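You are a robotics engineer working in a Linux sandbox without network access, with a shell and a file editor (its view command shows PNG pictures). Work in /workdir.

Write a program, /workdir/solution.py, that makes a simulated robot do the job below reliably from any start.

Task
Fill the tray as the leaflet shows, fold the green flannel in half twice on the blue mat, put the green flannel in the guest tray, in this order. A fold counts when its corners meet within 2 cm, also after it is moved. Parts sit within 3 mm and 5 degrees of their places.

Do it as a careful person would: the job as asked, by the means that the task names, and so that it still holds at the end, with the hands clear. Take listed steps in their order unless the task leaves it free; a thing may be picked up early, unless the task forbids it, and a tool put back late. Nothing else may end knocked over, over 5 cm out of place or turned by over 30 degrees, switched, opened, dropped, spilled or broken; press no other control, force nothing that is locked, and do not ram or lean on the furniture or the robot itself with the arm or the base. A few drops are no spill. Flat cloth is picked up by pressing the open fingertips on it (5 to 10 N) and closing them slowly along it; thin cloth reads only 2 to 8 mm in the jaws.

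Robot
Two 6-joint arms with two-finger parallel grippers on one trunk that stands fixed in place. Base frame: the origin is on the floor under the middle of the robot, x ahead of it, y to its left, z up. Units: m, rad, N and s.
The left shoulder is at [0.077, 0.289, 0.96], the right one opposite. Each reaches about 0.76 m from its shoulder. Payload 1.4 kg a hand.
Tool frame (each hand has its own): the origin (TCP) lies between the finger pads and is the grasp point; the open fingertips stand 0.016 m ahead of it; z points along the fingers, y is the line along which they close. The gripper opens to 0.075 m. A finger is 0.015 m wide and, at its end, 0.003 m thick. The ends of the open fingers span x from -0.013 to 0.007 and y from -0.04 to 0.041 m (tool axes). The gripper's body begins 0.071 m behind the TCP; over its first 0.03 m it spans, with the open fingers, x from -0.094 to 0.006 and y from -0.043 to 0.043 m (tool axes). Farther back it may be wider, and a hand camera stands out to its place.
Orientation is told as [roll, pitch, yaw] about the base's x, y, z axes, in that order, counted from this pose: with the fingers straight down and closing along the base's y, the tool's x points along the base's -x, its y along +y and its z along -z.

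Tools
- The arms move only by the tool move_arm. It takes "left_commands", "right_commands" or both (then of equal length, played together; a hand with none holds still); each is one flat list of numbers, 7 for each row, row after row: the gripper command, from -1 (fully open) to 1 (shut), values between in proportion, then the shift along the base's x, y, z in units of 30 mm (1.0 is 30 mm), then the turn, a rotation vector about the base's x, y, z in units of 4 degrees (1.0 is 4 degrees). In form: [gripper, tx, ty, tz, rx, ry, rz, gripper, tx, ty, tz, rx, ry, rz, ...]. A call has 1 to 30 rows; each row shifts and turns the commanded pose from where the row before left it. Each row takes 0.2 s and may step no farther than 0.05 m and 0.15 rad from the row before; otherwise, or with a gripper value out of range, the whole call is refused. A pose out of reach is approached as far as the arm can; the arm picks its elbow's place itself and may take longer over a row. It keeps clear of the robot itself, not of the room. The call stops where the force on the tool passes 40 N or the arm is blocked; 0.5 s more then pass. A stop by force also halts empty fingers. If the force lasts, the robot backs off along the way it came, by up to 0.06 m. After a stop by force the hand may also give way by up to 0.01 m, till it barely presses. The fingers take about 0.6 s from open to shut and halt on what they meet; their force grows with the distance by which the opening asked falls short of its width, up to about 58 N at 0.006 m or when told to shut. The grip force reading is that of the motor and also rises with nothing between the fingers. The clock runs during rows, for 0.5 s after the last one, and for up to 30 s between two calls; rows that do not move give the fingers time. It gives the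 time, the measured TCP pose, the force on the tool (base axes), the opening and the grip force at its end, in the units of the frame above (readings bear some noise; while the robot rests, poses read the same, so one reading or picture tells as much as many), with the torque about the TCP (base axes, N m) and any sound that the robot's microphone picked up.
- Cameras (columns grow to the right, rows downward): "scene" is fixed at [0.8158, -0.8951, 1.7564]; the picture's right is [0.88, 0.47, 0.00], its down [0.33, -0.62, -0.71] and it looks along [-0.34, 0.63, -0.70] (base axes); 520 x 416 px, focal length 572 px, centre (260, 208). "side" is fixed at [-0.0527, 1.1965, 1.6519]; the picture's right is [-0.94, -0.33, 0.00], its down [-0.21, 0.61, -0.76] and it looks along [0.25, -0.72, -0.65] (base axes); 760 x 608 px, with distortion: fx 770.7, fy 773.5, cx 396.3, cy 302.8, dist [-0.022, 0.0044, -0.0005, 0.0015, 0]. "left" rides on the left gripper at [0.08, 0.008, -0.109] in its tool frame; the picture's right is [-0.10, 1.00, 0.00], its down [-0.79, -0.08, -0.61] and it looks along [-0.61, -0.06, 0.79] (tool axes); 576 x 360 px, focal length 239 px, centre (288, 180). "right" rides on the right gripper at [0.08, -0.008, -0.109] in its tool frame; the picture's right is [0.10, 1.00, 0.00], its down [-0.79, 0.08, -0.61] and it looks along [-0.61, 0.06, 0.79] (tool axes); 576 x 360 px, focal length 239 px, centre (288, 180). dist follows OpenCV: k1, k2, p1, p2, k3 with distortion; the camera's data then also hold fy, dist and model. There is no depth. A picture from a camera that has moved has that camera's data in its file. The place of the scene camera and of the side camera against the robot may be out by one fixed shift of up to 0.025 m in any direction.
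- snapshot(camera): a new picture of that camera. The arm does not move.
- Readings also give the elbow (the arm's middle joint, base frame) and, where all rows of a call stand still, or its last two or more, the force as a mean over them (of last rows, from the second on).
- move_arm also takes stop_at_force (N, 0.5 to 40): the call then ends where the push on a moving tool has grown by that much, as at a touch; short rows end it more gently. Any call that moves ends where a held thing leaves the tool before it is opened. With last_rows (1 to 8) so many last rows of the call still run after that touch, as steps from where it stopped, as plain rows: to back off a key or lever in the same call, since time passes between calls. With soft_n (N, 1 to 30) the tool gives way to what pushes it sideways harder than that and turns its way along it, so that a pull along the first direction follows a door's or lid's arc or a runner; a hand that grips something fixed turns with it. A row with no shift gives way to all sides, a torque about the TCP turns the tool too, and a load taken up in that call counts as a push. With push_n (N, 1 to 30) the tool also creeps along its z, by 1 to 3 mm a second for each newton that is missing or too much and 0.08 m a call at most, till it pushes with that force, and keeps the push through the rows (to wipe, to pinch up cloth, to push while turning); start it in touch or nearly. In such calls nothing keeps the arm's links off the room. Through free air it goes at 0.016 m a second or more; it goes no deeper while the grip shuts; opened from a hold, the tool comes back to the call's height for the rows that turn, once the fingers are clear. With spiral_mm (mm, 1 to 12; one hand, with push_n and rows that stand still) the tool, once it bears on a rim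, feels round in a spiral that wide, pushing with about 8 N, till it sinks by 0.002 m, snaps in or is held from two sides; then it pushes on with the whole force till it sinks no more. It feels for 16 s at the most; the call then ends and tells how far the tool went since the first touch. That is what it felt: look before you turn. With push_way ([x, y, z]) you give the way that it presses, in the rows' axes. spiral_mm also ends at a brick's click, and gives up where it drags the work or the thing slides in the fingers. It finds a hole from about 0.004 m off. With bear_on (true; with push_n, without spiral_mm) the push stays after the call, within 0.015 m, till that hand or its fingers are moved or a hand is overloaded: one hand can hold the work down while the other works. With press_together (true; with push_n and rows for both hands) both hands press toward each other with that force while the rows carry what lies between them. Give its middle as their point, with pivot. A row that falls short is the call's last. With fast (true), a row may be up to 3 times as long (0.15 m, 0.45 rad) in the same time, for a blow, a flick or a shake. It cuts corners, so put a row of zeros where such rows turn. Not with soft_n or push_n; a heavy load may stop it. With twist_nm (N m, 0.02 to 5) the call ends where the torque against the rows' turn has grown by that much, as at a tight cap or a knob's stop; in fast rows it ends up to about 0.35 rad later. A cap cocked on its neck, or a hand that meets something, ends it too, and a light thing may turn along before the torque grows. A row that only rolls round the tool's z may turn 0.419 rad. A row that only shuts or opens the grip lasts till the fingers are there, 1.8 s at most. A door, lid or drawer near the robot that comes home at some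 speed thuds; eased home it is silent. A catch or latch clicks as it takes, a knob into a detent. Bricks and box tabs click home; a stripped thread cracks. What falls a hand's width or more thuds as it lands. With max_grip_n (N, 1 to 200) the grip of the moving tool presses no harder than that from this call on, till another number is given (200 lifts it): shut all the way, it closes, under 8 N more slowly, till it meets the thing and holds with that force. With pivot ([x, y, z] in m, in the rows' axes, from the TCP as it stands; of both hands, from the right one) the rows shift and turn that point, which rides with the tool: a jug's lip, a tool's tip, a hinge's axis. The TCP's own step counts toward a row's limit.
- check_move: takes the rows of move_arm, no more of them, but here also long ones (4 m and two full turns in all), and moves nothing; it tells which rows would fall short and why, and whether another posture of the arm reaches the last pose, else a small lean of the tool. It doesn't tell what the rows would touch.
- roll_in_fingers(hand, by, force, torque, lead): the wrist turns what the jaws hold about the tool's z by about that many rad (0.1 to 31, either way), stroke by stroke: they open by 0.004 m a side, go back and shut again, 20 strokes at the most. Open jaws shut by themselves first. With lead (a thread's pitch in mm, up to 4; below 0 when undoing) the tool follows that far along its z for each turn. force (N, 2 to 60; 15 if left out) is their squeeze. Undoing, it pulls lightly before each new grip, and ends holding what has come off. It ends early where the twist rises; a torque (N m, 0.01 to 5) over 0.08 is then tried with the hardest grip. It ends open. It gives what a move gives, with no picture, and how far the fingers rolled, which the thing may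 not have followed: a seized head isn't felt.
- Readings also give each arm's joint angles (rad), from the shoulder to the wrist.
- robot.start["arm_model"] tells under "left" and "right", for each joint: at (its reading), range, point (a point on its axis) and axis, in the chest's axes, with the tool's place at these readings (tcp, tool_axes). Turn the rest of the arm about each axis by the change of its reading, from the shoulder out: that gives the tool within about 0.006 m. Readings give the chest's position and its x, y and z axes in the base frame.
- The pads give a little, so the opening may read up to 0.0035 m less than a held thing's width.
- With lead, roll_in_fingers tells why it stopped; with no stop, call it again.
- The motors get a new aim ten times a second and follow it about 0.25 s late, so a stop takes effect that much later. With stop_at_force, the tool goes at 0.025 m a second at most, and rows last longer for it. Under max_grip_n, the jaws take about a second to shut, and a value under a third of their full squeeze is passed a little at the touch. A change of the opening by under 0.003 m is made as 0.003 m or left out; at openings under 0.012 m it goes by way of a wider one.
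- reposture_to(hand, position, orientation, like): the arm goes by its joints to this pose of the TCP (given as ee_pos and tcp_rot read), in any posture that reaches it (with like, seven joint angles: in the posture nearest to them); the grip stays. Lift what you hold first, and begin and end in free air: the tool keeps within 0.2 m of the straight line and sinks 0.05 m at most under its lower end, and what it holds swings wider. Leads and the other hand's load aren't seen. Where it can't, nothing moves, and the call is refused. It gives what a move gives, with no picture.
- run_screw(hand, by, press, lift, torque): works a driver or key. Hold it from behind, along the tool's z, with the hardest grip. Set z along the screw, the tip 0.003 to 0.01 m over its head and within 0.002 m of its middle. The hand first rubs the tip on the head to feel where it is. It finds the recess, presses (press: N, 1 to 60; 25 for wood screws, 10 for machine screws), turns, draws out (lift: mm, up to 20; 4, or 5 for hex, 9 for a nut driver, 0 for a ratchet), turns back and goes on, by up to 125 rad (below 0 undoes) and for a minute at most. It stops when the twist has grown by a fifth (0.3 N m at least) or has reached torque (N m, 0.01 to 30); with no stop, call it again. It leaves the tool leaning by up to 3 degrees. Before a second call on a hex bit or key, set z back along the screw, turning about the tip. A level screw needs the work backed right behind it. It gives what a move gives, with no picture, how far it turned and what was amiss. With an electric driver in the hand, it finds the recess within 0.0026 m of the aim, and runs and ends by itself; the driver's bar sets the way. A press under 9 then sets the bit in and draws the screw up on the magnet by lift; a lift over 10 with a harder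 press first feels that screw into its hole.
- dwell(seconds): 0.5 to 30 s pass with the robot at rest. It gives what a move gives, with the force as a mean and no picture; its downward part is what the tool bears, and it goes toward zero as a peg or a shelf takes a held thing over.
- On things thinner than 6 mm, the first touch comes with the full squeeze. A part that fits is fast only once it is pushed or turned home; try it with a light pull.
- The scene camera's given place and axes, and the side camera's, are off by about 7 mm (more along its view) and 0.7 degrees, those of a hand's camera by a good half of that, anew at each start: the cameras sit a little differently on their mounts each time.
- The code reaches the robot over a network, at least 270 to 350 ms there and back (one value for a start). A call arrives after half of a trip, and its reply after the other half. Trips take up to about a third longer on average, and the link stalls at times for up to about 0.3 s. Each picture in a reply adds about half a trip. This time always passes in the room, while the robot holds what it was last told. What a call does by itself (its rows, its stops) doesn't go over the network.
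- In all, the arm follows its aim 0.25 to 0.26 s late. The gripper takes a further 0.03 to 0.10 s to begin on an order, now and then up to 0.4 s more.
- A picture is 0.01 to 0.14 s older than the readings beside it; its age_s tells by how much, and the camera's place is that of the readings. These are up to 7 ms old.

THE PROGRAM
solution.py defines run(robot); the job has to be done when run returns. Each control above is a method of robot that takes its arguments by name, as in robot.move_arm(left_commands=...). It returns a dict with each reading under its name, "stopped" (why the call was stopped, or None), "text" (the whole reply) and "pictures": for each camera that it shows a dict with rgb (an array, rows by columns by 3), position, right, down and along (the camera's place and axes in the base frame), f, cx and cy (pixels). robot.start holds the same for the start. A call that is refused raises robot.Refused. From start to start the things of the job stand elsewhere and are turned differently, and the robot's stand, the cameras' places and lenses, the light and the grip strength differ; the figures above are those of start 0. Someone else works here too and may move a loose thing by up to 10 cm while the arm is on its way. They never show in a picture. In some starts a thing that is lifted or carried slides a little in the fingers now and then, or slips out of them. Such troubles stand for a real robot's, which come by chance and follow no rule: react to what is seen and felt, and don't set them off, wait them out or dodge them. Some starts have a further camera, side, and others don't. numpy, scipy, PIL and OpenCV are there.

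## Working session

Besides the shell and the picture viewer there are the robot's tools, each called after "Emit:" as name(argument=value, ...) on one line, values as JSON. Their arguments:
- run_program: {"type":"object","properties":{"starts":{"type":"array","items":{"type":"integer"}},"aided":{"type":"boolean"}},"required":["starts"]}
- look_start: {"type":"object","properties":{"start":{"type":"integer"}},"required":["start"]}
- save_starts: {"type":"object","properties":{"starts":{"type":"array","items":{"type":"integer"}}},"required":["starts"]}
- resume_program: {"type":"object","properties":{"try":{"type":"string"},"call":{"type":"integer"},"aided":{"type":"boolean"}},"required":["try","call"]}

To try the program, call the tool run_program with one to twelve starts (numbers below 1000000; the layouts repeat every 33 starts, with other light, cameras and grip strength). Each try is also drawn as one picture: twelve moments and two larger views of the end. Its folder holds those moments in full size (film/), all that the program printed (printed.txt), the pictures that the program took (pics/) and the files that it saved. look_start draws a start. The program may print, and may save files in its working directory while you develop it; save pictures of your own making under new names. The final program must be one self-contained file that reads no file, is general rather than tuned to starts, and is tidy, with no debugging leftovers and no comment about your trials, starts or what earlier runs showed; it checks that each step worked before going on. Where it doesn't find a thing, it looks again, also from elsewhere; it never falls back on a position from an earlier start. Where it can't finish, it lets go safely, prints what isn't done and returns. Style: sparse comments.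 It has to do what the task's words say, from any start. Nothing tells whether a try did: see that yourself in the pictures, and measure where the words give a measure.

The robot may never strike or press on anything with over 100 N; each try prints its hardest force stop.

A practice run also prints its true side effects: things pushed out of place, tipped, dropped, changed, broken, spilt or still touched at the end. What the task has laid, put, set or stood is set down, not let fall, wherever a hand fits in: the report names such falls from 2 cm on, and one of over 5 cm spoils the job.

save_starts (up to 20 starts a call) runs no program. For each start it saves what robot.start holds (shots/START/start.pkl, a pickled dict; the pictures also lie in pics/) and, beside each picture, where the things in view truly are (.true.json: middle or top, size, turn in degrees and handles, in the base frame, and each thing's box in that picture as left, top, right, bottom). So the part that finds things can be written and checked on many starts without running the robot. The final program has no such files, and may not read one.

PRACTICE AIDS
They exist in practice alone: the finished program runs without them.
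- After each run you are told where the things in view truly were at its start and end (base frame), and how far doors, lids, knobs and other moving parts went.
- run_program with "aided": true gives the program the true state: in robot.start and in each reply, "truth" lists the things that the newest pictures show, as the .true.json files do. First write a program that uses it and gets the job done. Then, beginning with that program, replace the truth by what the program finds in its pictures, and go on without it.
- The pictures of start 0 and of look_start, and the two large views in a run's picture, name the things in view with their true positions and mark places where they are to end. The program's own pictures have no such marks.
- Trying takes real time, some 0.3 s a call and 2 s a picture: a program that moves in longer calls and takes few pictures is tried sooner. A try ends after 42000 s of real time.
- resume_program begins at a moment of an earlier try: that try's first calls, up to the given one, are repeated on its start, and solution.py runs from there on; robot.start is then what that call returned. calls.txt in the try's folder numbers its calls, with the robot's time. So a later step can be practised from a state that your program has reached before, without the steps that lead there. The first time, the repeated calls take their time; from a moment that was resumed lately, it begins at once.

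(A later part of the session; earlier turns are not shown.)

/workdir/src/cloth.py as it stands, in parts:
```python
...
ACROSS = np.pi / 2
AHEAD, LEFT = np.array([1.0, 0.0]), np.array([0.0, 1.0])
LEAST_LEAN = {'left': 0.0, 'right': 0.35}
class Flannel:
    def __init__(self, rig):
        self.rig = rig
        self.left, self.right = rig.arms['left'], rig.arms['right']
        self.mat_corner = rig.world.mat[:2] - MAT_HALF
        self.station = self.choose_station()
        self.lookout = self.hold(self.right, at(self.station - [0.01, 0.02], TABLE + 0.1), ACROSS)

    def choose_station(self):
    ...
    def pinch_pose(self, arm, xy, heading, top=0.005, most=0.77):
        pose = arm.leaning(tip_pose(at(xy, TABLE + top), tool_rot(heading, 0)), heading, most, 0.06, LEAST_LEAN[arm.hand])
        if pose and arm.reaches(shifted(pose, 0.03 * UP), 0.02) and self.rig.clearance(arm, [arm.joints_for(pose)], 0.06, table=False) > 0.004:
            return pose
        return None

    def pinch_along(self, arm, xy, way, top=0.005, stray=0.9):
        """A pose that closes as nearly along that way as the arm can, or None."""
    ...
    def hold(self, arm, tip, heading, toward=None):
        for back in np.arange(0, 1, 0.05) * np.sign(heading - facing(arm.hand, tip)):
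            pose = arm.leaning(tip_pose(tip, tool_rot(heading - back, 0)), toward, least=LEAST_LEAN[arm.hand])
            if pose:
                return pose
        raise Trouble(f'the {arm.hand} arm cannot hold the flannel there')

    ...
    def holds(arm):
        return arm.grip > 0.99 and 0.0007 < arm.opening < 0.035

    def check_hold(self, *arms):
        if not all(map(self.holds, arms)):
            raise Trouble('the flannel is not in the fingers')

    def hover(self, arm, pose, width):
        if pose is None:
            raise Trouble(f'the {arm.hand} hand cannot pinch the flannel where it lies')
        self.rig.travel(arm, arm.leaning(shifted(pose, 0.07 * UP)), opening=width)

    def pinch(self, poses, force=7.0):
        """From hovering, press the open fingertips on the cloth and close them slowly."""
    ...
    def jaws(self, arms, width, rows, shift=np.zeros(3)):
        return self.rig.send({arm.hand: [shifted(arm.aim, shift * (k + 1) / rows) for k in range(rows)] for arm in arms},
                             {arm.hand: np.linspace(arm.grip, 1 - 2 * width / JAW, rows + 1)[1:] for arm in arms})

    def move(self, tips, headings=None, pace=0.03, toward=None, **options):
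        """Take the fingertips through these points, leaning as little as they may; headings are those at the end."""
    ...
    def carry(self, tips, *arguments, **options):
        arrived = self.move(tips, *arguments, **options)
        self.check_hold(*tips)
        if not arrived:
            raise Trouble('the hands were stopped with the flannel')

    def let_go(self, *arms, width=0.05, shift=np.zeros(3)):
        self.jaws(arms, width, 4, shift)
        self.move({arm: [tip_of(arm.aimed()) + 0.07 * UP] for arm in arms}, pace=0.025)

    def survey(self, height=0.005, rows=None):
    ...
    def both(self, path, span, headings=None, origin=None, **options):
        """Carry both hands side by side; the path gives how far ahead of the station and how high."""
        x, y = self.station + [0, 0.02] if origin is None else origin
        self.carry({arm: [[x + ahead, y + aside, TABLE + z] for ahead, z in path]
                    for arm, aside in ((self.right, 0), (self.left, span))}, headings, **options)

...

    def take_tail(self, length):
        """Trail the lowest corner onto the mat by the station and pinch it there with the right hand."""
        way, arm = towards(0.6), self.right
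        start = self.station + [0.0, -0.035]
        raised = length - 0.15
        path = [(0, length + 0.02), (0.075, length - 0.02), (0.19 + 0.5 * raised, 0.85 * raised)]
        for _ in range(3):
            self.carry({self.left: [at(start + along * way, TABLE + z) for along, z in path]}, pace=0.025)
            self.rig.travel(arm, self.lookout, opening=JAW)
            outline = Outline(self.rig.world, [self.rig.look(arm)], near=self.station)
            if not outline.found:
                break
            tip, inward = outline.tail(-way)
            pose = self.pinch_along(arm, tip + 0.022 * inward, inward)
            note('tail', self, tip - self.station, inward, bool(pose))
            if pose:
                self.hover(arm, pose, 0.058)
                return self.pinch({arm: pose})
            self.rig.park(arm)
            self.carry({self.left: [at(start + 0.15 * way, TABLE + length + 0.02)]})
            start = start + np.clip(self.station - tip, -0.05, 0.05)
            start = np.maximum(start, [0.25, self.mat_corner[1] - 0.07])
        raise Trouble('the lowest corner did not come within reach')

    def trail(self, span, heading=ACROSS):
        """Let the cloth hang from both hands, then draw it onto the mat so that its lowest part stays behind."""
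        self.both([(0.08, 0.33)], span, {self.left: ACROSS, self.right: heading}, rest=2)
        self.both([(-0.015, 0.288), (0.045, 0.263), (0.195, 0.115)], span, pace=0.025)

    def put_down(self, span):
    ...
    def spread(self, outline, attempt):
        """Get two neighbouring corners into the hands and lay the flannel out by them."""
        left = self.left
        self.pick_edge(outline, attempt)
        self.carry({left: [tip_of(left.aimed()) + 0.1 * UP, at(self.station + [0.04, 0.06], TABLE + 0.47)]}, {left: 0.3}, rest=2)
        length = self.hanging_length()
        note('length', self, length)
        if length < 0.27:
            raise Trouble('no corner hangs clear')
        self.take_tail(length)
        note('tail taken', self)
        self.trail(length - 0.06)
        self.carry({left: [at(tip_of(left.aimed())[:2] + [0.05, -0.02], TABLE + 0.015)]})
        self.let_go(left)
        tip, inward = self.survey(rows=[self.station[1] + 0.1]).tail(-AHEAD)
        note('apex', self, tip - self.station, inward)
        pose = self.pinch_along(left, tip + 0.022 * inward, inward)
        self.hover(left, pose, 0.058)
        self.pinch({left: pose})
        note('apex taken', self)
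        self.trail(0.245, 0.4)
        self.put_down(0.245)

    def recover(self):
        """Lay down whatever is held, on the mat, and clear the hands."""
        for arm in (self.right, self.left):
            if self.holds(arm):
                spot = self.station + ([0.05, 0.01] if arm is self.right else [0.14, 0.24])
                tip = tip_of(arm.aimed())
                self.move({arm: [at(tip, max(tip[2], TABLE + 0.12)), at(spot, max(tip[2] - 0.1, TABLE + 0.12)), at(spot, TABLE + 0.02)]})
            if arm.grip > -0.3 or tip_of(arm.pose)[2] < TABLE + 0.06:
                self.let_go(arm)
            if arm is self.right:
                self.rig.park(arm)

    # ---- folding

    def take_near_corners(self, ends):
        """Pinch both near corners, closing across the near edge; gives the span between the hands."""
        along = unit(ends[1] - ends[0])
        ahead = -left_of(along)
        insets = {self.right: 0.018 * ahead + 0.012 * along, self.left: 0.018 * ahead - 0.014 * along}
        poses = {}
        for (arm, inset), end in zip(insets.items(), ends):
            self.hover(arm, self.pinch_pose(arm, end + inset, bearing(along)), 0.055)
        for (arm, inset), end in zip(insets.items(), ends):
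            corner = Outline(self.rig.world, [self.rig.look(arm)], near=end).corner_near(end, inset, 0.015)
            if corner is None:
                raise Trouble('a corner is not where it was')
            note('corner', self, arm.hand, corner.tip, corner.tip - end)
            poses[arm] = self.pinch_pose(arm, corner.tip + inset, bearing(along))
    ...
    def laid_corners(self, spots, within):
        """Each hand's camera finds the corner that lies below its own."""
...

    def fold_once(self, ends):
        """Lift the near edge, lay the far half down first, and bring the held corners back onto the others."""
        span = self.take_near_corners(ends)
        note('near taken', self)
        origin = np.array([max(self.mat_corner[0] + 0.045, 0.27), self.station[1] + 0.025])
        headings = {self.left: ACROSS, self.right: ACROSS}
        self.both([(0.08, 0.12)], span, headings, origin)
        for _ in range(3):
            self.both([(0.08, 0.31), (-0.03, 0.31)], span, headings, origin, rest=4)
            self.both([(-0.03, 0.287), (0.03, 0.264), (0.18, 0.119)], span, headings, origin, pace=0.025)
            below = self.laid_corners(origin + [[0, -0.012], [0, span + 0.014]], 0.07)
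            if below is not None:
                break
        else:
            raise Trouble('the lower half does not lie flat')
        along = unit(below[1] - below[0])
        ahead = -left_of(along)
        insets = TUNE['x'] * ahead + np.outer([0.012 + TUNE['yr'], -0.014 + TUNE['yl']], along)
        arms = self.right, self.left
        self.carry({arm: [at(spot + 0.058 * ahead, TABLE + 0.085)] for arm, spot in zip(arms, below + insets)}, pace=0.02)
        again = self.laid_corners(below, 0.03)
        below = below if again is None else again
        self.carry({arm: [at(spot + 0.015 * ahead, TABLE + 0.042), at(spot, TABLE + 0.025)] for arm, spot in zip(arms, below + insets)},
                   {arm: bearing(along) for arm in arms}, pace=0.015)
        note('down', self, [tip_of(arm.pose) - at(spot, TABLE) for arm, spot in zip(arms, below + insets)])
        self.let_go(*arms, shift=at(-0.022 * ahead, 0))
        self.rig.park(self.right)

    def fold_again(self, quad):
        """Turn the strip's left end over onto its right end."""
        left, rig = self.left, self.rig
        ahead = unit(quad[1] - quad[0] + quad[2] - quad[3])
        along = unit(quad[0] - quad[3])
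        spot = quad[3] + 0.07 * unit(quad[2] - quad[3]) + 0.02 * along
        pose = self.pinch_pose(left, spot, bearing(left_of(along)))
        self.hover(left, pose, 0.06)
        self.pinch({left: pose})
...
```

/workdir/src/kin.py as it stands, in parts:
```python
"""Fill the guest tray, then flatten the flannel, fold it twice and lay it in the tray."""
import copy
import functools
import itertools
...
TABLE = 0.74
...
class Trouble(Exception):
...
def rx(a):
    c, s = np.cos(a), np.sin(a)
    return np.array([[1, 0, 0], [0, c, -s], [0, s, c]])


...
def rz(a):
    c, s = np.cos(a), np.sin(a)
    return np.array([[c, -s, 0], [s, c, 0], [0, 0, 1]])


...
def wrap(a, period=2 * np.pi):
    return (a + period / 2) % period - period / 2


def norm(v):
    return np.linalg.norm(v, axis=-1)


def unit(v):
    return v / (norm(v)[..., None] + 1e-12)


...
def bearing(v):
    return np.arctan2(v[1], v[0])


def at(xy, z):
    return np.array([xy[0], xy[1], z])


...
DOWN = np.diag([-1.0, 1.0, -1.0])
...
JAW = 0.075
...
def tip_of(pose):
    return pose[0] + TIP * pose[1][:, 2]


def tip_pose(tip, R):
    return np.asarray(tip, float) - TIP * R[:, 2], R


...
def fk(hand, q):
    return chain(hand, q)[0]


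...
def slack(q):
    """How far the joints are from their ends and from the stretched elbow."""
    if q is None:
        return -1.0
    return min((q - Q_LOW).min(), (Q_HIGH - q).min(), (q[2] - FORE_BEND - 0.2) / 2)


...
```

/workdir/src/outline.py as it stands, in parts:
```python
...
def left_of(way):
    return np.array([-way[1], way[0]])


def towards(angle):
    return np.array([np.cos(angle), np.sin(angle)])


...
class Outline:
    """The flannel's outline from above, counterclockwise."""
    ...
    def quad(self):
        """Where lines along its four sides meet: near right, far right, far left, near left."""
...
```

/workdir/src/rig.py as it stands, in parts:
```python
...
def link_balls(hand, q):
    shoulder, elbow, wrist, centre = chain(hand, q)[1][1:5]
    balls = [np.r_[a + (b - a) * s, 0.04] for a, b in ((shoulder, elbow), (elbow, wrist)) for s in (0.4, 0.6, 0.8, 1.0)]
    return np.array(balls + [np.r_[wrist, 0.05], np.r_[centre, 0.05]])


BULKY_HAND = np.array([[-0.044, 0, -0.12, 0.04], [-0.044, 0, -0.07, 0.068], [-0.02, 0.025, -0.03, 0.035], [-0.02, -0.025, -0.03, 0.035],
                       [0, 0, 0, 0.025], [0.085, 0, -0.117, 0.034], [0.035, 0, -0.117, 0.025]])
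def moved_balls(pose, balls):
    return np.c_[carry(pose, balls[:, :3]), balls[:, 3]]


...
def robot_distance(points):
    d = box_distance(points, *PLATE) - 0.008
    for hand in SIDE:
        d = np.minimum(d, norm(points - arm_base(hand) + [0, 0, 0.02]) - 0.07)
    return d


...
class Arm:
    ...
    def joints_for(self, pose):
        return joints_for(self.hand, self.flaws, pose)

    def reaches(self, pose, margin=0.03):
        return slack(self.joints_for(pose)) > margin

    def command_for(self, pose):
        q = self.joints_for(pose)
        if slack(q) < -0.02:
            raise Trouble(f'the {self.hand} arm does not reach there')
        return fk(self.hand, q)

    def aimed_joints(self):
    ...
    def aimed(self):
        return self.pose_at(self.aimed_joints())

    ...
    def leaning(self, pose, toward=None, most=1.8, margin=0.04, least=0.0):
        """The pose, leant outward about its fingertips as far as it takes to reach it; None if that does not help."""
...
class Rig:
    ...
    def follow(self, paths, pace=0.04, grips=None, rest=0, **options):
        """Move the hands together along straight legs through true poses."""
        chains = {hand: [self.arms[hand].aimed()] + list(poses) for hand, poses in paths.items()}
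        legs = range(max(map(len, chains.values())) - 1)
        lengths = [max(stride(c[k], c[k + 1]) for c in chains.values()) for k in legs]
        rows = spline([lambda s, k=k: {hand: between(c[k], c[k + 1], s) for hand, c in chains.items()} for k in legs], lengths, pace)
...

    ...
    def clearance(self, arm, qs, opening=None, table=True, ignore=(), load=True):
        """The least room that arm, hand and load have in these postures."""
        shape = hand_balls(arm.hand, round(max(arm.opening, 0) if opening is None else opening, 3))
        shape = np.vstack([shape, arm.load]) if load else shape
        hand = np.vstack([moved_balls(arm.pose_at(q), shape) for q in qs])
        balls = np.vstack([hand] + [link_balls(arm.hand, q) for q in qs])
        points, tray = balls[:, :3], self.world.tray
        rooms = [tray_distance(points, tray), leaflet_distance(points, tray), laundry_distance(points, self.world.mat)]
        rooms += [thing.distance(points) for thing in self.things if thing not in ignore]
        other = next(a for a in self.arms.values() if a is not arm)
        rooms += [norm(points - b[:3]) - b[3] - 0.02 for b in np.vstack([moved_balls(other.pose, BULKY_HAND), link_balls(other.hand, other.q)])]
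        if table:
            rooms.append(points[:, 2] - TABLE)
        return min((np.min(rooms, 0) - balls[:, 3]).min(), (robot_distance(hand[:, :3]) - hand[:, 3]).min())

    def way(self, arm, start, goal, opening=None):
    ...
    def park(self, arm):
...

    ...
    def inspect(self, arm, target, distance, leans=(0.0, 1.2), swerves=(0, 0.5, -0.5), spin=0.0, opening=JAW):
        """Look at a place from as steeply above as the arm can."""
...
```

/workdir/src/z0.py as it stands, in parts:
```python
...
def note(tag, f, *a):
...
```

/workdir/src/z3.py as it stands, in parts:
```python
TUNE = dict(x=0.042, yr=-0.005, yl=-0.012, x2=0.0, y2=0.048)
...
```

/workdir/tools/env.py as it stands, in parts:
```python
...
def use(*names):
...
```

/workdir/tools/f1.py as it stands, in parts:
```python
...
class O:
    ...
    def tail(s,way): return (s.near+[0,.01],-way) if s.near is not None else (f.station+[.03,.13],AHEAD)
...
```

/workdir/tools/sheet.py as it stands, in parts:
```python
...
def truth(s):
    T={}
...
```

```bash
cd /workdir && cat src/dev.py src/z0.py src/z3.py && for f in tools/vw.py tools/short.py tools/fake.py tools/f1.py tools/env.py tools/sheet.py tools/crop.py; do echo "## $f"; cat $f; done; ls runs | tail -30; df -h /workdir | tail -1
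```

```text
# ---- development hooks
import pickle, time, traceback, atexit
np.set_printoptions(precision=4, suppress=True, linewidth=170)
LOG = []
def say(*a):
    with open('say.txt', 'a') as f: print(f'[{DEV["n"]} {DEV["t"]:.0f}s]', *a, file=f)
DEV = dict(n=0, t=0.0, truth=None, views=0)
_call, _picture, _place = Rig.call, Rig.picture, Rig.place_view
def call_(self, control, **kw):
    r = _call(self, control, **kw); DEV['n'] += 1; DEV['t'] = r['t']; DEV['text'] = r['text']
    if r['stopped'] or 'out of reach' in r['text']:
        say('STOP', r['stopped'], [l for l in r['text'].split('\n') if 'reach' in l])
    return r
class Spy:
    def __init__(s, robot): s.r = robot; s.start = robot.start; s.Refused = robot.Refused; DEV['truth'] = robot.start.get('truth')
    def __getattr__(s, n): return getattr(s.r, n)
    def snapshot(s, camera):
        r = s.r.snapshot(camera=camera); DEV['n'] += 1; DEV['truth'] = r.get('truth'); return r
def picture_(self, camera):
    v = _picture(self, camera); v.n = DEV['n']; v.truth = DEV['truth']; v.camera = camera
    if camera not in self.arms: keep(v)
    return v
def keep(v):
    d = {k: w for k, w in v.__dict__.items() if k not in ('colour', 'light', 'blue', 'rgb', 'free', 'hues')}
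    d['png'] = cv2.imencode('.png', v.rgb)[1]
    with open('views.pkl', 'ab') as f: pickle.dump(d, f)
def place_(self, v):
    _place(self, v); v.world = (self.world.tray.copy(), self.world.mat.copy()); v.cast = np.median(self.casts[v.camera], 0) if self.casts.get(v.camera) else np.zeros(2); keep(v); return v
Rig.call, Rig.picture, Rig.place_view = call_, picture_, place_
def true_of(name):
    return next((t for t in DEV['truth'] or [] if t['name'] == name and 'centre' in t), None)
_run = run
def run(robot):
    t = time.process_time()
    try: _run(Spy(robot))
    except Exception:
        say(traceback.format_exc())
    say('cpu', time.process_time() - t)

def save_rig(rig, extra=None):
    robot, rig.robot = rig.robot, None
    def plain(o):
        if isinstance(o, (Rig, Arm, World, View)): return ('@', type(o).__name__, {k: plain(v) for k, v in o.__dict__.items()})
        if isinstance(o, dict): return {k: plain(v) for k, v in o.items()}
        if isinstance(o, list): return [plain(v) for v in o]
        return o
    pickle.dump((plain(rig), extra, DEV['n']), open(f'rig_{DEV["n"]}.pkl', 'wb'))
    rig.robot = robot
def load_rig(robot, path):
    def rich(o):
        if isinstance(o, tuple) and len(o) == 3 and isinstance(o[0], str) and o[0] == '@':
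            x = object.__new__(globals()[o[1]]); x.__dict__.update({k: rich(v) for k, v in o[2].items()}); return x
        if isinstance(o, dict): return {k: rich(v) for k, v in o.items()}
        if isinstance(o, list): return [rich(v) for v in o]
        return o
    rig, extra, DEV['n'] = pickle.load(open(path, 'rb'))
    rig = rich(rig); rig.robot = robot
    return rig, extra
def mine(rig, p):
    """true point -> my frame"""
    t = DEV['tray']
    return np.asarray(p, float) + at(rig.world.tray[:2] - t[:2], 0)

def flannel(): return true_of('green flannel')
def tell(tag=''):
    t = flannel()
    say(tag, t and {k: t[k] for k in ('centre', 'own_corners', 'top_z', 'lies_open') if k in t})
def begin(robot):
    rig = Rig(robot)
    for t in robot.start.get('truth') or []:
        if t['name'] == 'blue mat': DEV['tray'] = np.array(t.get('top', t.get('centre'))) - [0.025, 0.425, 0]
    rig.first = get_bearings(rig); rig.first = None
    say('world', rig.world.tray, rig.world.mat, DEV.get('tray'))
    return rig
def corners(rig): return np.array([mine(rig, c) for c in flannel()['own_corners']])
def mm(a):
    if isinstance(a, (list, tuple)): return '[' + ' '.join(mm(b) for b in a) + ']'
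    if isinstance(a, np.ndarray): return '(' + ','.join(mm(b) for b in a) + ')'
    return '%.0f' % (a * 1000) if isinstance(a, float) else str(a)
def note(tag, f, *a):
    rig = f.rig
    if 'taken' in tag or tag in ('down', 'down2', 'over bay'): rig.picture('scene')
    out = [tag] + [mm(b) for b in a]
    if flannel():
        c = corners(rig); out += ['| T', mm(c - [0, 0, TABLE]), 'open', flannel().get('lies_open')]
        DEV.setdefault('log', []).append((tag, a, c, {h: (arm.pose, arm.opening) for h, arm in rig.arms.items()}))
        pickle.dump(DEV['log'], open('notes.pkl', 'wb'))
        for arm in rig.arms.values():
            if arm.grip > .9:
                d = c - tip_of(arm.pose); k = norm(d).argmin(); out += ['|', arm.hand[0], k, mm(d[k]), 'w%.1f' % (arm.opening * 1000)]
    say(*out)
def spread_of(rig):
    c = corners(rig)[:, :2]
    return mm(np.array([norm(c[i] - c[j]) for i, j in ((0, 1), (1, 2), (2, 3), (3, 0), (0, 2), (1, 3))]))
def resume(robot, path):
    rig, DEV['tray'] = load_rig(robot, '/workdir/runs/' + path)
    return rig

TUNE = dict(x=0.042, yr=-0.005, yl=-0.012, x2=0.0, y2=0.048)
def run(robot):
    rig = begin(robot); f = Flannel(rig)
    say('station', f.station, f.mat_corner)
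    for attempt in range(5):
        try:
            o = f.survey(); ends = o.near_edge(); note('SURVEY', f, ends, o.area / SHEET ** 2, [(c.tip, c.square) for c in o.corners()])
            if ends is None:
                f.spread(o, attempt); continue
            save_rig(rig, DEV['tray'])
            f.fold_once(ends)
            o = f.survey(0.008); q = o.quad(); note('FOLD1', f, q, spread_of(rig))
            for k in (0, 3): rig.inspect(f.left, at(q[k], TABLE), 0.17)
            save_rig(rig, DEV['tray'])
            f.fold_again(q)
            o = f.survey(0.014, f.station[1] + np.array([-0.05, 0.09])); q = o.quad(); note('FOLD2', f, q, spread_of(rig))
            rig.inspect(f.left, at(q[0], TABLE), 0.17)
            save_rig(rig, DEV['tray'])
            f.stow(q)
            o = f.survey(0.022, rig.world.tray[1] + np.array([-0.1, 0.02])); q = o.quad(); note('STOWED', f, q - (rig.world.tray[:2] + BAY), spread_of(rig))
            rig.inspect(f.left, at(q[0], TABLE), 0.19)
            break
        except Trouble as e:
            note('TROUBLE', f, str(e)); f.recover()
## tools/vw.py
from env import *
use('kin','cam','world')
def views(run):
    out=[]
    with open((glob.glob(f'/workdir/runs/{run}/views.pkl') or glob.glob(f'/workdir/runs/{run}*/views.pkl'))[0],'rb') as f:
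        while True:
            try: d=pickle.load(f)
            except EOFError: break
            v=object.__new__(View); v.__dict__.update(d); v.rgb=cv2.imdecode(d['png'],1)
            v.colour = v.rgb.astype(np.float32) + 4
            v.light = v.colour[..., 0] + v.colour[..., 1]
            v.blue = (v.colour[..., 2] - v.colour[..., 0]) / (1.5 * np.percentile(v.colour[::4, ::4], 75))
            v.free = np.ones(v.rgb.shape[:2], np.uint8)
            logs=np.log(cv2.GaussianBlur(v.colour,(0,0),0.8)); v.hues=(logs[...,1:2]-logs[...,::2]-getattr(v,'cast',0)).astype(np.float32)
            if hasattr(v,'mount'): v.mask_gripper(v.mount,v.opening)
            out.append(v)
    return out
def tile(v,w=400,h=260):
    im=v.rgb
    if v.camera in('scene','side'):
        t=[t for t in v.truth or [] if t['name']=='green flannel']
        c=v.project(np.array(t[0]['centre']) if t else np.array([.38,.33,.8]))
        s=0.5*v.focal[0]/norm(v.pose[0]-[.38,.33,.8])/h*1.1
        return cv2.warpAffine(im,np.array([[s,0,c[0]-s*w/2],[0,s,c[1]-s*h/2]]),(w,h),flags=cv2.WARP_INVERSE_MAP|cv2.INTER_CUBIC)
    return cv2.resize(im,(w,round(w*360/576)),interpolation=cv2.INTER_AREA)
if __name__=='__main__':
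    V=views(sys.argv[1])
    if ',' in sys.argv[2]: ns=[int(n) for n in sys.argv[2].split(',') if n]; V=[v for v in V if v.n in ns]
    else:
        lo,hi=int(sys.argv[2]),int(sys.argv[3])
        cams=sys.argv[4].split(',') if len(sys.argv)>4 else None
        V=[v for v in V if lo<=v.n<=hi and (cams is None or v.camera in cams)]
    V=V[:24]
    sheet([tile(v) for v in V],min(4,len(V)),'/workdir/v/a.png',1,[f'{v.n} {v.camera}' for v in V]); print([v.n for v in V])
## tools/short.py
import sys,re,glob,ast,numpy as np
for d in sorted(glob.glob(f'/workdir/runs/{sys.argv[1]}*'),key=lambda d:int(d.split('start')[-1].split('_')[0])):
    print('==',d.split('/')[-1])
    for l in open(d+'/say.txt').read().split('\n')[int(sys.argv[2]):]:
        if len(sys.argv)>3 and not re.search(sys.argv[3],l): continue
        if "{'centre'" in l:
            i=l.index('{'); t=ast.literal_eval(l[i:])
            l=l[:i]+' '.join('(%d,%d,%d)'%(round(c[0]*1e3),round(c[1]*1e3),round((c[2]-.74)*1e3)) for c in t['own_corners'])+f" open {t.get('lies_open')}"
        if l.strip(): print(l[:200])
## tools/fake.py
"""A kinematic stand-in for the robot, for catching slips of the pen offline."""
from env import *
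use("kin","cam","world","rig","setup","outline","cloth")
import traceback
def blame(rig,arm):
    hand=moved_balls(arm.pose,hand_balls(arm.hand,round(arm.opening,3))); balls=np.vstack([hand,link_balls(arm.hand,arm.q)]); p=balls[:,:3]; t=rig.world.tray
    o=next(a for a in rig.arms.values() if a is not arm)
    d=dict(tray=tray_distance(p,t),leaf=leaflet_distance(p,t),laundry=laundry_distance(p,rig.world.mat),arm=np.min([norm(p-b[:3])-b[3]-.02 for b in np.vstack([moved_balls(o.pose,BULKY_HAND),link_balls(o.hand,o.q)])],0),plate=np.r_[robot_distance(hand[:,:3]),np.ones(10)])
    k=min(d,key=lambda k:(d[k]-balls[:,3]).min()); return k+'#%d'%((d[k]-balls[:,3]).argmin()-len(hand))
def fake_rig(s):
    d=load(s); T=truth(s)
    class Robot:
        start=d
        class Refused(Exception): pass
    rig=Rig(Robot())
    rig.world=World(np.r_[T['guest tray']['centre'][:2],0],np.r_[T['blue mat']['top'][:2],0])
    def put(arm,pose):
        arm.aim=arm.read=pose; q=ik(arm.hand,pose)
        if q is None or slack(q)<-0.021: raise Trouble('ik')
        arm.q=q; arm.unsure=False
    rig.low=9
    def send(commands,grips=None,rest=0,**o):
        for k in range(max(map(len,commands.values()))):
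            for h,ps in commands.items():
                a=rig.arms[h]; p=ps[min(k,len(ps)-1)]; g=gap(p,a.aim)
                if norm(g[:3])>.08 or norm(g[3:])>.25: raise Trouble(f'step {norm(g[:3]):.3f} {norm(g[3:]):.3f}')
                put(a,p)
            for h in commands:
                c=rig.clearance(rig.arms[h],[rig.arms[h].q],table=False)
                if c<rig.low and tip_of(rig.arms[h].pose)[2]>.742: rig.low=c; rig.why=h[0]+':'+blame(rig,rig.arms[h])+'@'+'/'.join(f'{t.name}' for t in traceback.extract_stack() if t.filename.endswith(('cloth.py','parts.py')))+str(tip_of(rig.arms[h].pose).round(2))
        for h,g in (grips or {}).items():
            a=rig.arms[h]; a.grip=float(np.ravel(g)[-1]); a.opening=max(0.004,JAW*(1-a.grip)/2)
        return True
    rig.send=send
    for h,a in rig.arms.items(): put(a,PARKED[h])
    return rig
## tools/f1.py
from fake import *
import fake
fake.TUNE=dict(x=0.042, yr=-0.005, yl=-0.012, x2=0.0, y2=0.048); fake.note=lambda *a:None
class O:
    found=True
    def __init__(s,w,v,h=0,near=None): s.near=near
    def tail(s,way): return (s.near+[0,.01],-way) if s.near is not None else (f.station+[.03,.13],AHEAD)
    def corner_near(s,spot,i,w):
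        c=O(0,0); c.tip=spot; return c
fake.Outline=O
seen=set()
for s in (map(int,sys.argv[1:]) if sys.argv[1:] else range(33)):
    key=tuple(truth(s)['blue mat']['top'])
    if key in seen: continue
    seen.add(key)
    rig=fake_rig(s); f=Flannel(rig); L,R=f.left,f.right; rig.look=lambda a:None; out=[]
    c=np.array(truth(s)['green flannel']['centre'][:2])
    def pe(o,a): p=f.pinch_along(L,c+[.06,0],AHEAD,.008,.5); f.hover(L,p,.055); f.pinch({L:p})
    f.pick_edge=pe; f.hanging_length=lambda:.38; f.follow_corner=lambda v,c,a,b:c
    def step(n,fn):
        rig.low=9
        try: fn(); out.append(f'{n}:{rig.low*1000:.0f} {rig.why}' if rig.low<.01 else '.')
        except Trouble as e: out.append(f'{n}:!{e}@'+'/'.join(t.name for t in traceback.extract_tb(e.__traceback__)[2:5]))
    import traceback
    step('sv',f.survey); step('spread',lambda:f.spread(None,0)); step('sv',f.survey)
    step('f1',lambda:f.fold_once([f.station,f.station+[0,.31]])); step('sv',f.survey)
    o=np.array([max(f.mat_corner[0] + 0.045, 0.27), f.station[1] + 0.013])
    for k in (0,.31): step('i',lambda:rig.inspect(L,at(o+[0,k],TABLE),.17))
    step('f2',lambda:f.fold_again(o+np.array([[0,0],[.155,0],[.155,.31],[0,.31]]))); step('sv',lambda:f.survey(0,f.station[1] + np.array([-0.05, 0.09])))
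    step('stow',lambda:f.stow(o+np.array([[0,0],[.155,0],[.155,.16],[0,.16]]))); step('sv',lambda:f.survey(0,rig.world.tray[1] + np.array([-0.1, 0.02])))
    print(s,f.mat_corner.round(2),(f.station-f.mat_corner).round(3),' '.join(out),flush=True)
## tools/env.py
import sys; sys.path[:0]=['/workdir/tools']
from sheet import *
def use(*names):
    g=sys._getframe(1).f_globals
    for n in names: exec(compile(open(f'/workdir/src/{n}.py').read(),f'/workdir/src/{n}.py','exec'),g)
np.set_printoptions(precision=4,suppress=True,linewidth=170)
def ortho(v,x0,x1,y0,y1,z,res,img=None):
    xs=np.arange(x1,x0,-res); ys=np.arange(y1,y0,-res)
    P=np.stack(np.broadcast_arrays(xs[:,None],ys[None],z),-1)
    uv=v.project(P).astype(np.float32)
    return cv2.remap(v.rgb if img is None else img,uv,None,cv2.INTER_CUBIC)
## tools/sheet.py
import sys, pickle, numpy as np, cv2
def sheet(ims, cols, out, scale=1.0, labels=None):
    ims=[cv2.resize(i,None,fx=scale,fy=scale,interpolation=cv2.INTER_CUBIC if scale>1 else cv2.INTER_AREA) if scale!=1 else i.copy() for i in ims]
    h=max(i.shape[0] for i in ims); w=max(i.shape[1] for i in ims)
    rows=(len(ims)+cols-1)//cols
    S=np.zeros((rows*h,cols*w,3),np.uint8)
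    for k,i in enumerate(ims):
        if i.ndim==2: i=np.dstack([i]*3)
        i=np.ascontiguousarray(i)
        if labels is not None: cv2.putText(i,str(labels[k]),(4,16),cv2.FONT_HERSHEY_SIMPLEX,0.55,(255,255,0),2)
        S[k//cols*h:k//cols*h+i.shape[0],k%cols*w:k%cols*w+i.shape[1]]=i
    cv2.imwrite(out,S[...,::-1])
def load(s): return pickle.load(open(f'/workdir/shots/{s}/start.pkl','rb'))
def load(s):
    d=pickle.load(open(f'/workdir/shots/{s}/start.pkl','rb'))
    d.update(d['pictures']); return d
import json,glob
def truth(s):
    T={}
    for f in glob.glob(f'/workdir/shots/{s}/pics/*.true.json'):
        for t in json.load(open(f))['things']:
            n=t['name']+('_top' if 'top' in t and t['name']=='guest tray' else '')
            T.setdefault(n,t)
    return T
## tools/crop.py
from vw import *
# crop.py RUN n,n,.. half(m) : crops round the flannel's true corners
def crop(v,c,half,size=300):
    uv=v.project(c); s=half*v.focal[0]/max(v.local(c)[2],.03)/size*2
    return cv2.warpAffine(v.rgb,np.array([[s,0,uv[0]-s*size/2],[0,s,uv[1]-s*size/2]]),(size,size),flags=cv2.WARP_INVERSE_MAP|cv2.INTER_CUBIC)
def true_corners(v):
    t=[t for t in v.truth or [] if t['name']=='green flannel']; m=[t for t in v.truth or [] if t['name']=='blue mat']
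    if not t: return None
    off=np.r_[v.world[1][:2]-m[0]['top'][:2],0] if m and hasattr(v,'world') else np.zeros(3)
    return np.array(t[0]['own_corners'])+off
def overlay(v,scale=1.5):
    im=cv2.resize(v.rgb,None,fx=scale,fy=scale,interpolation=cv2.INTER_CUBIC)
    P=placed_edges(*v.world)[0]; P=P[v.local(P)[:,2]>.03]
    for u in v.project(P): cv2.circle(im,tuple(np.round((u+.5)*scale-.5).astype(int).tolist()),1,(255,0,0),-1)
    T=true_corners(v)
    if T is not None:
        for u in v.project(T): cv2.drawMarker(im,tuple(np.round((u+.5)*scale-.5).astype(int).tolist()),(255,255,0),cv2.MARKER_CROSS,9)
    return im
015_start10
016_start10
017_start10
018_start10
019_start0
019_start1
019_start11
019_start15
019_start18
019_start3
019_start31
019_start5
020_start0
020_start1
020_start10
021_start1
021_start10
021_start2
022_start0
022_start1
022_start10
022_start11
022_start15
022_start18
022_start2
022_start27
022_start31
022_start4
022_start5
022_start8
/dev/vda        252G  3.0G   79G   4% /
```

View /workdir/start0/pics/000_scene.png

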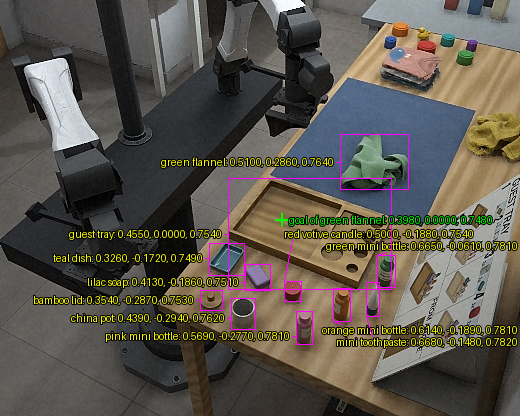

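View /workdir/start0/pics/000_side.png

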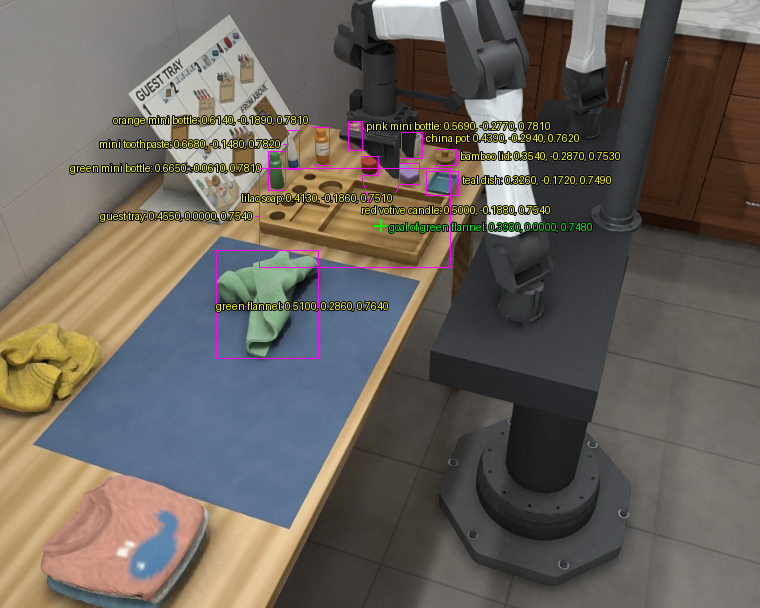

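```bash
cd /workdir && python3 - <<'E'
import re
p='src/rig.py'; s=open(p).read()
s=s.replace("""        q = self.joints_for(pose)
        if slack(q) < -0.02:
            raise Trouble(f'the {self.hand} arm does not reach there')
        return fk(self.hand, q)
""","""        if not self.reaches(pose, -0.02):
            pose = self.leaning(pose, most=0.2, margin=-0.02)
        if pose is None:
            raise Trouble(f'the {self.hand} arm does not reach there')
        return fk(self.hand, self.joints_for(pose))
""")
s=s.replace("""        balls = np.vstack([hand] + [link_balls(arm.hand, q) for q in qs])
""","""        links = np.vstack([link_balls(arm.hand, q) for q in qs])
        balls = np.vstack([hand, links])
""")
s=s.replace("""        rooms += [norm(points - b[:3]) - b[3] - 0.02 for b in np.vstack([moved_balls(other.pose, BULKY_HAND), link_balls(other.hand, other.q)])]
        if table:
            rooms.append(points[:, 2] - TABLE)
        return min((np.min(rooms, 0) - balls[:, 3]).min(), (robot_distance(hand[:, :3]) - hand[:, 3]).min())
""","""        other_links = link_balls(other.hand, other.q)
        rooms += [norm(points - b[:3]) - b[3] - 0.02 for b in np.vstack([moved_balls(other.pose, BULKY_HAND), other_links])]
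        if table:
            rooms.append(points[:, 2] - TABLE)
        apart = norm(links[:, None, :3] - other_links[:, :3]).min() - 0.17
        return min((np.min(rooms, 0) - balls[:, 3]).min(), (robot_distance(hand[:, :3]) - hand[:, 3]).min(), apart)
""")
open(p,'w').write(s)

p='src/cloth.py'; s=open(p).read()
s=s.replace("""        self.lookout = self.hold(self.right, at(self.station - [0.01, 0.02], TABLE + 0.1), ACROSS)
""","")
a=s.index("    def take_tail("); b=s.index("    def trail(")
s=s[:a]+'''    def draw_out(self, start, way, length, raised):
        """Bring the hanging flannel down so that it trails behind the left hand."""
        drawn = length - raised
        path = [(0, length + 0.02), (0.075, length - 0.02), (drawn + 0.04 + 0.4 * raised, 0.85 * raised + 0.02)]
        self.carry({self.left: [at(start + along * way, TABLE + z) for along, z in path]}, pace=0.025)

    def take_tail(self, length):
        """Trail the lowest corner onto the mat by the station and pinch it there with the right hand."""
        way, arm = towards(0.95), self.right
        start = self.station + [-0.01, -0.085]
        self.draw_out(start, way, length, length - 0.15)
        for _ in range(5):
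            outline = Outline(self.rig.world, [self.rig.inspect(arm, at(self.station, TABLE), 0.24)], near=self.station)
            if not outline.found:
                break
            tip, inward = outline.tail(-way)
            poses = [self.pinch_along(arm, tip + 0.022 * inward + more * way, inward) for more in np.arange(0, 0.13, 0.015)]
            note('tail', self, tip - self.station, inward, [int(bool(p)) for p in poses])
            if poses[0]:
                self.hover(arm, poses[0], 0.058)
                return self.pinch({arm: poses[0]})
            if any(poses):
                more = 0.015 * (np.flatnonzero([bool(pose) for pose in poses])[:3].mean() + 0.5)
                self.carry({self.left: [tip_of(self.left.aimed()) + at(more * way, 0)]}, pace=0.02)
            else:
                self.rig.park(arm)
                self.carry({self.left: [at(start + 0.15 * way, TABLE + length + 0.02)]})
                start = start + np.clip(self.station - 0.02 * way - tip, -0.06, 0.06)
                start = np.maximum(start, [0.24, self.mat_corner[1] - 0.12])
                self.draw_out(start, way, length, length - 0.15)
        raise Trouble('the lowest corner did not come within reach')

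'''+s[b:]
s=s.replace("""        if length < 0.27:
            raise Trouble('no corner hangs clear')
        self.take_tail(length)
        note('tail taken', self)
        self.trail(length - 0.06)
""","""        if length < 0.28:
            raise Trouble('no corner hangs clear')
        self.take_tail(length)
        note('tail taken', self)
        self.trail(max(length - 0.06, 0.245))
""")
s=s.replace("""        pose = self.pinch_along(left, tip + 0.022 * inward, inward)
        self.hover(left, pose, 0.058)
""","""        pose = self.pinch_along(left, tip + 0.022 * inward, inward)
        if pose is None:
            self.carry({self.right: [tip_of(self.right.aimed()) + [0, -0.06, 0.02]]})
            tip, inward = self.survey(rows=[self.station[1] + 0.1]).tail(-AHEAD)
            pose = self.pinch_along(left, tip + 0.022 * inward, inward)
        self.hover(left, pose, 0.058)
""")
a=s.index("    def recover("); b=s.index("    # ---- folding")
s=s[:a]+'''    def recover(self):
        """Lay down whatever is held, on the mat, and clear the hands."""
        left, right = self.left, self.right
        with contextlib.suppress(Trouble):
            if self.holds(left) and self.holds(right):
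                span = np.clip(norm(tip_of(left.pose) - tip_of(right.pose)), 0.245, 0.34)
                self.trail(span)
                self.put_down(span)
            elif self.holds(right):
                self.free_hand(left)
                self.rig.park(left)
                self.carry({right: [at(self.station + [0.02, 0.1], TABLE + 0.3), at(self.station + [0.04, 0.03], TABLE + 0.022)]})
            elif self.holds(left):
                self.free_hand(right)
                self.rig.park(right)
                self.carry({left: [at(tip_of(left.aimed()), TABLE + 0.3)]})
                self.draw_out(self.station + [0.02, 0.03], towards(1.0), 0.3, 0)
        for arm in (right, left):
            with contextlib.suppress(Trouble):
                self.free_hand(arm)
        self.rig.park(right)

    def free_hand(self, arm):
        if arm.grip > -0.3 or tip_of(arm.pose)[2] < TABLE + 0.06:
            self.let_go(arm)

'''+s[b:]
a=s.index("    def fold_once("); b=s.index("    def fold_again(")
s=s[:a]+'''    def rolled(self, arm, tip, heading, roll):
        """A pose that leans across the pinched ridge."""
        pose = arm.leaning(tip_pose(tip, rz(heading) @ rx(-roll) @ DOWN), heading, least=LEAST_LEAN[arm.hand])
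        if pose is None:
            raise Trouble(f'the {arm.hand} arm cannot hold the flannel there')
        return pose

    def fold_once(self, ends):
        """Lift the near edge, lay the far half down first, and bring the held corners back onto the others."""
        span = self.take_near_corners(ends)
        note('near taken', self)
        origin = np.array([max(self.mat_corner[0] + 0.045, 0.29) + TUNE['beyond'], self.station[1] + 0.025])
        headings = {self.left: ACROSS, self.right: ACROSS}
        self.both([(0.08, 0.12)], span, headings, origin)
        for _ in range(3):
            self.both([(0.08, 0.31), (-0.03, 0.31)], span, headings, origin, rest=4)
            self.both([(-0.03, 0.287), (0.03, 0.264), (0.18, 0.119), (0.1, 0.09)], span, headings, origin, pace=0.025)
            below = self.laid_corners(origin + [[-0.005, -0.015], [-0.005, span + 0.014]], 0.05)
            if below is not None and abs(below[0, 0] - below[1, 0]) < 0.025:
                break
        else:
            raise Trouble('the lower half does not lie flat')
        along = unit(below[1] - below[0])
        ahead = -left_of(along)
        spots = (below.mean(0) + (TUNE['x'] - TUNE['beyond']) * ahead + np.outer([-span / 2, span / 2], along) + TUNE['y'] * along)
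        arms, z, roll = (self.right, self.left), TUNE['z'], TUNE['roll']

        def glide(*path, pace):
            self.rig.follow({arm.hand: [self.rolled(arm, at(spot + more * ahead, TABLE + z), bearing(along), roll) for more, z in path]
                             for arm, spot in zip(arms, spots)}, pace)

        glide((0.015, z + 0.025), (0, z), pace=0.015)
        self.check_hold(*arms)
        self.released = [tip_of(arm.pose) for arm in arms]
        note('down', self, [tip_of(arm.pose) - at(spot, TABLE) for arm, spot in zip(arms, spots)])
        self.jaws(arms, TUNE['open'], 4)
        glide(*TUNE['away'], pace=0.015)
        self.move({arm: [at(tip_of(arm.aimed()), TABLE + 0.09)] for arm in arms})

    def lay(self, start, way, floor, hang=0.122):
        """Draw the hanging packet down so that it comes to lie behind the left hand."""
        path = ((0, hang + 0.05), (0, hang + 0.01), (0.045, hang - 0.008), (0.105, 0.062), (hang + 0.013, 0.022))
        points = [at(start + along * way, TABLE + floor + z) for along, z in path]
        heading = wrap(bearing(way) - ACROSS, np.pi)
        self.carry({self.left: points[:1]}, {self.left: heading}, pace=0.025, rest=2)
        note('over bay', self)
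        self.carry({self.left: points[1:]}, pace=0.015)
        self.let_go(self.left, width=0.06)

    def fold_middle(self, quad):
        left = self.left
        along = unit(quad[3] + quad[2] - quad[0] - quad[1])
        spot = quad.mean(0) + TUNE['mx'] * left_of(along)
        pose = self.pinch_pose(left, spot, bearing(along) - ACROSS, 0.01)
        self.hover(left, pose, TUNE['mw'])
        self.pinch({left: pose}, TUNE['mf'])
        note('middle taken', self)
        self.carry({left: [at(spot, TABLE + 0.18)]}, pace=0.02)
        self.lay(spot - 0.12 * LEFT, LEFT, 0, 0.125)

    def take_spine(self, quad):
        left = self.left
        ahead = unit(quad[2] - quad[3])
        outward = left_of(ahead)
        spot = (quad[2] + quad[3]) / 2 - 0.025 * outward
        pose = self.rolled(left, at(spot, TABLE + 0.011), bearing(ahead), TUNE['sroll'])
        self.hover(left, pose, JAW)
        self.pinch({left: pose}, 8.0)
        note('spine taken', self)
        self.carry({left: [at(spot, TABLE + 0.045), at(spot - 0.06 * outward, TABLE + 0.12), at(spot - 0.08 * outward, TABLE + 0.18)]}, pace=0.02)

'''+s[b:]
open(p,'w').write(s)
p='src/kin.py'; s=open(p).read()
s=s.replace("import copy\n","import contextlib\nimport copy\n")
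open(p,'w').write(s)
E
python3 - <<'E'
import sys; sys.path.insert(0,'/workdir/tools')
from env import *
use('kin')
R=rz(np.pi/2)@rx(-.6)@DOWN; print('z',R[:,2],'y',R[:,1])
R=rz(0)@rx(-.2)@DOWN; print('z',R[:,2],'y',R[:,1])
for s in range(33):
    T=truth(s); print(s,np.round(np.array(T['blue mat']['top'][:2])-[.21,.28],3),end='; ')
E
```

```text
z [ 0.5646 -0.     -0.8253] y [-0.8253  0.     -0.5646]
z [ 0.     -0.1987 -0.9801] y [ 0.      0.9801 -0.1987]
0 [0.27  0.145]; 1 [0.32  0.045]; 2 [0.22  0.095]; 3 [0.27  0.145]; 4 [0.27  0.045]; 5 [0.32  0.195]; 6 [0.27  0.095]; 7 [0.27  0.145]; 8 [0.27  0.195]; 9 [0.22  0.145]; 10 [0.22  0.145]; 11 [0.17  0.195]; 12 [0.27  0.045]; 13 [0.32  0.045]; 14 [0.22  0.145]; 15 [0.17  0.245]; 16 [0.27  0.095]; 17 [0.27  0.195]; 18 [0.22  0.045]; 19 [0.27  0.045]; 20 [0.17  0.195]; 21 [0.27  0.195]; 22 [0.22  0.145]; 23 [0.27  0.095]; 24 [0.32  0.095]; 25 [0.27  0.095]; 26 [0.22  0.095]; 27 [0.22  0.245]; 28 [0.32  0.095]; 29 [0.27  0.145]; 30 [0.32  0.095]; 31 [0.27  0.245]; 32 [0.27  0.195]; 
```

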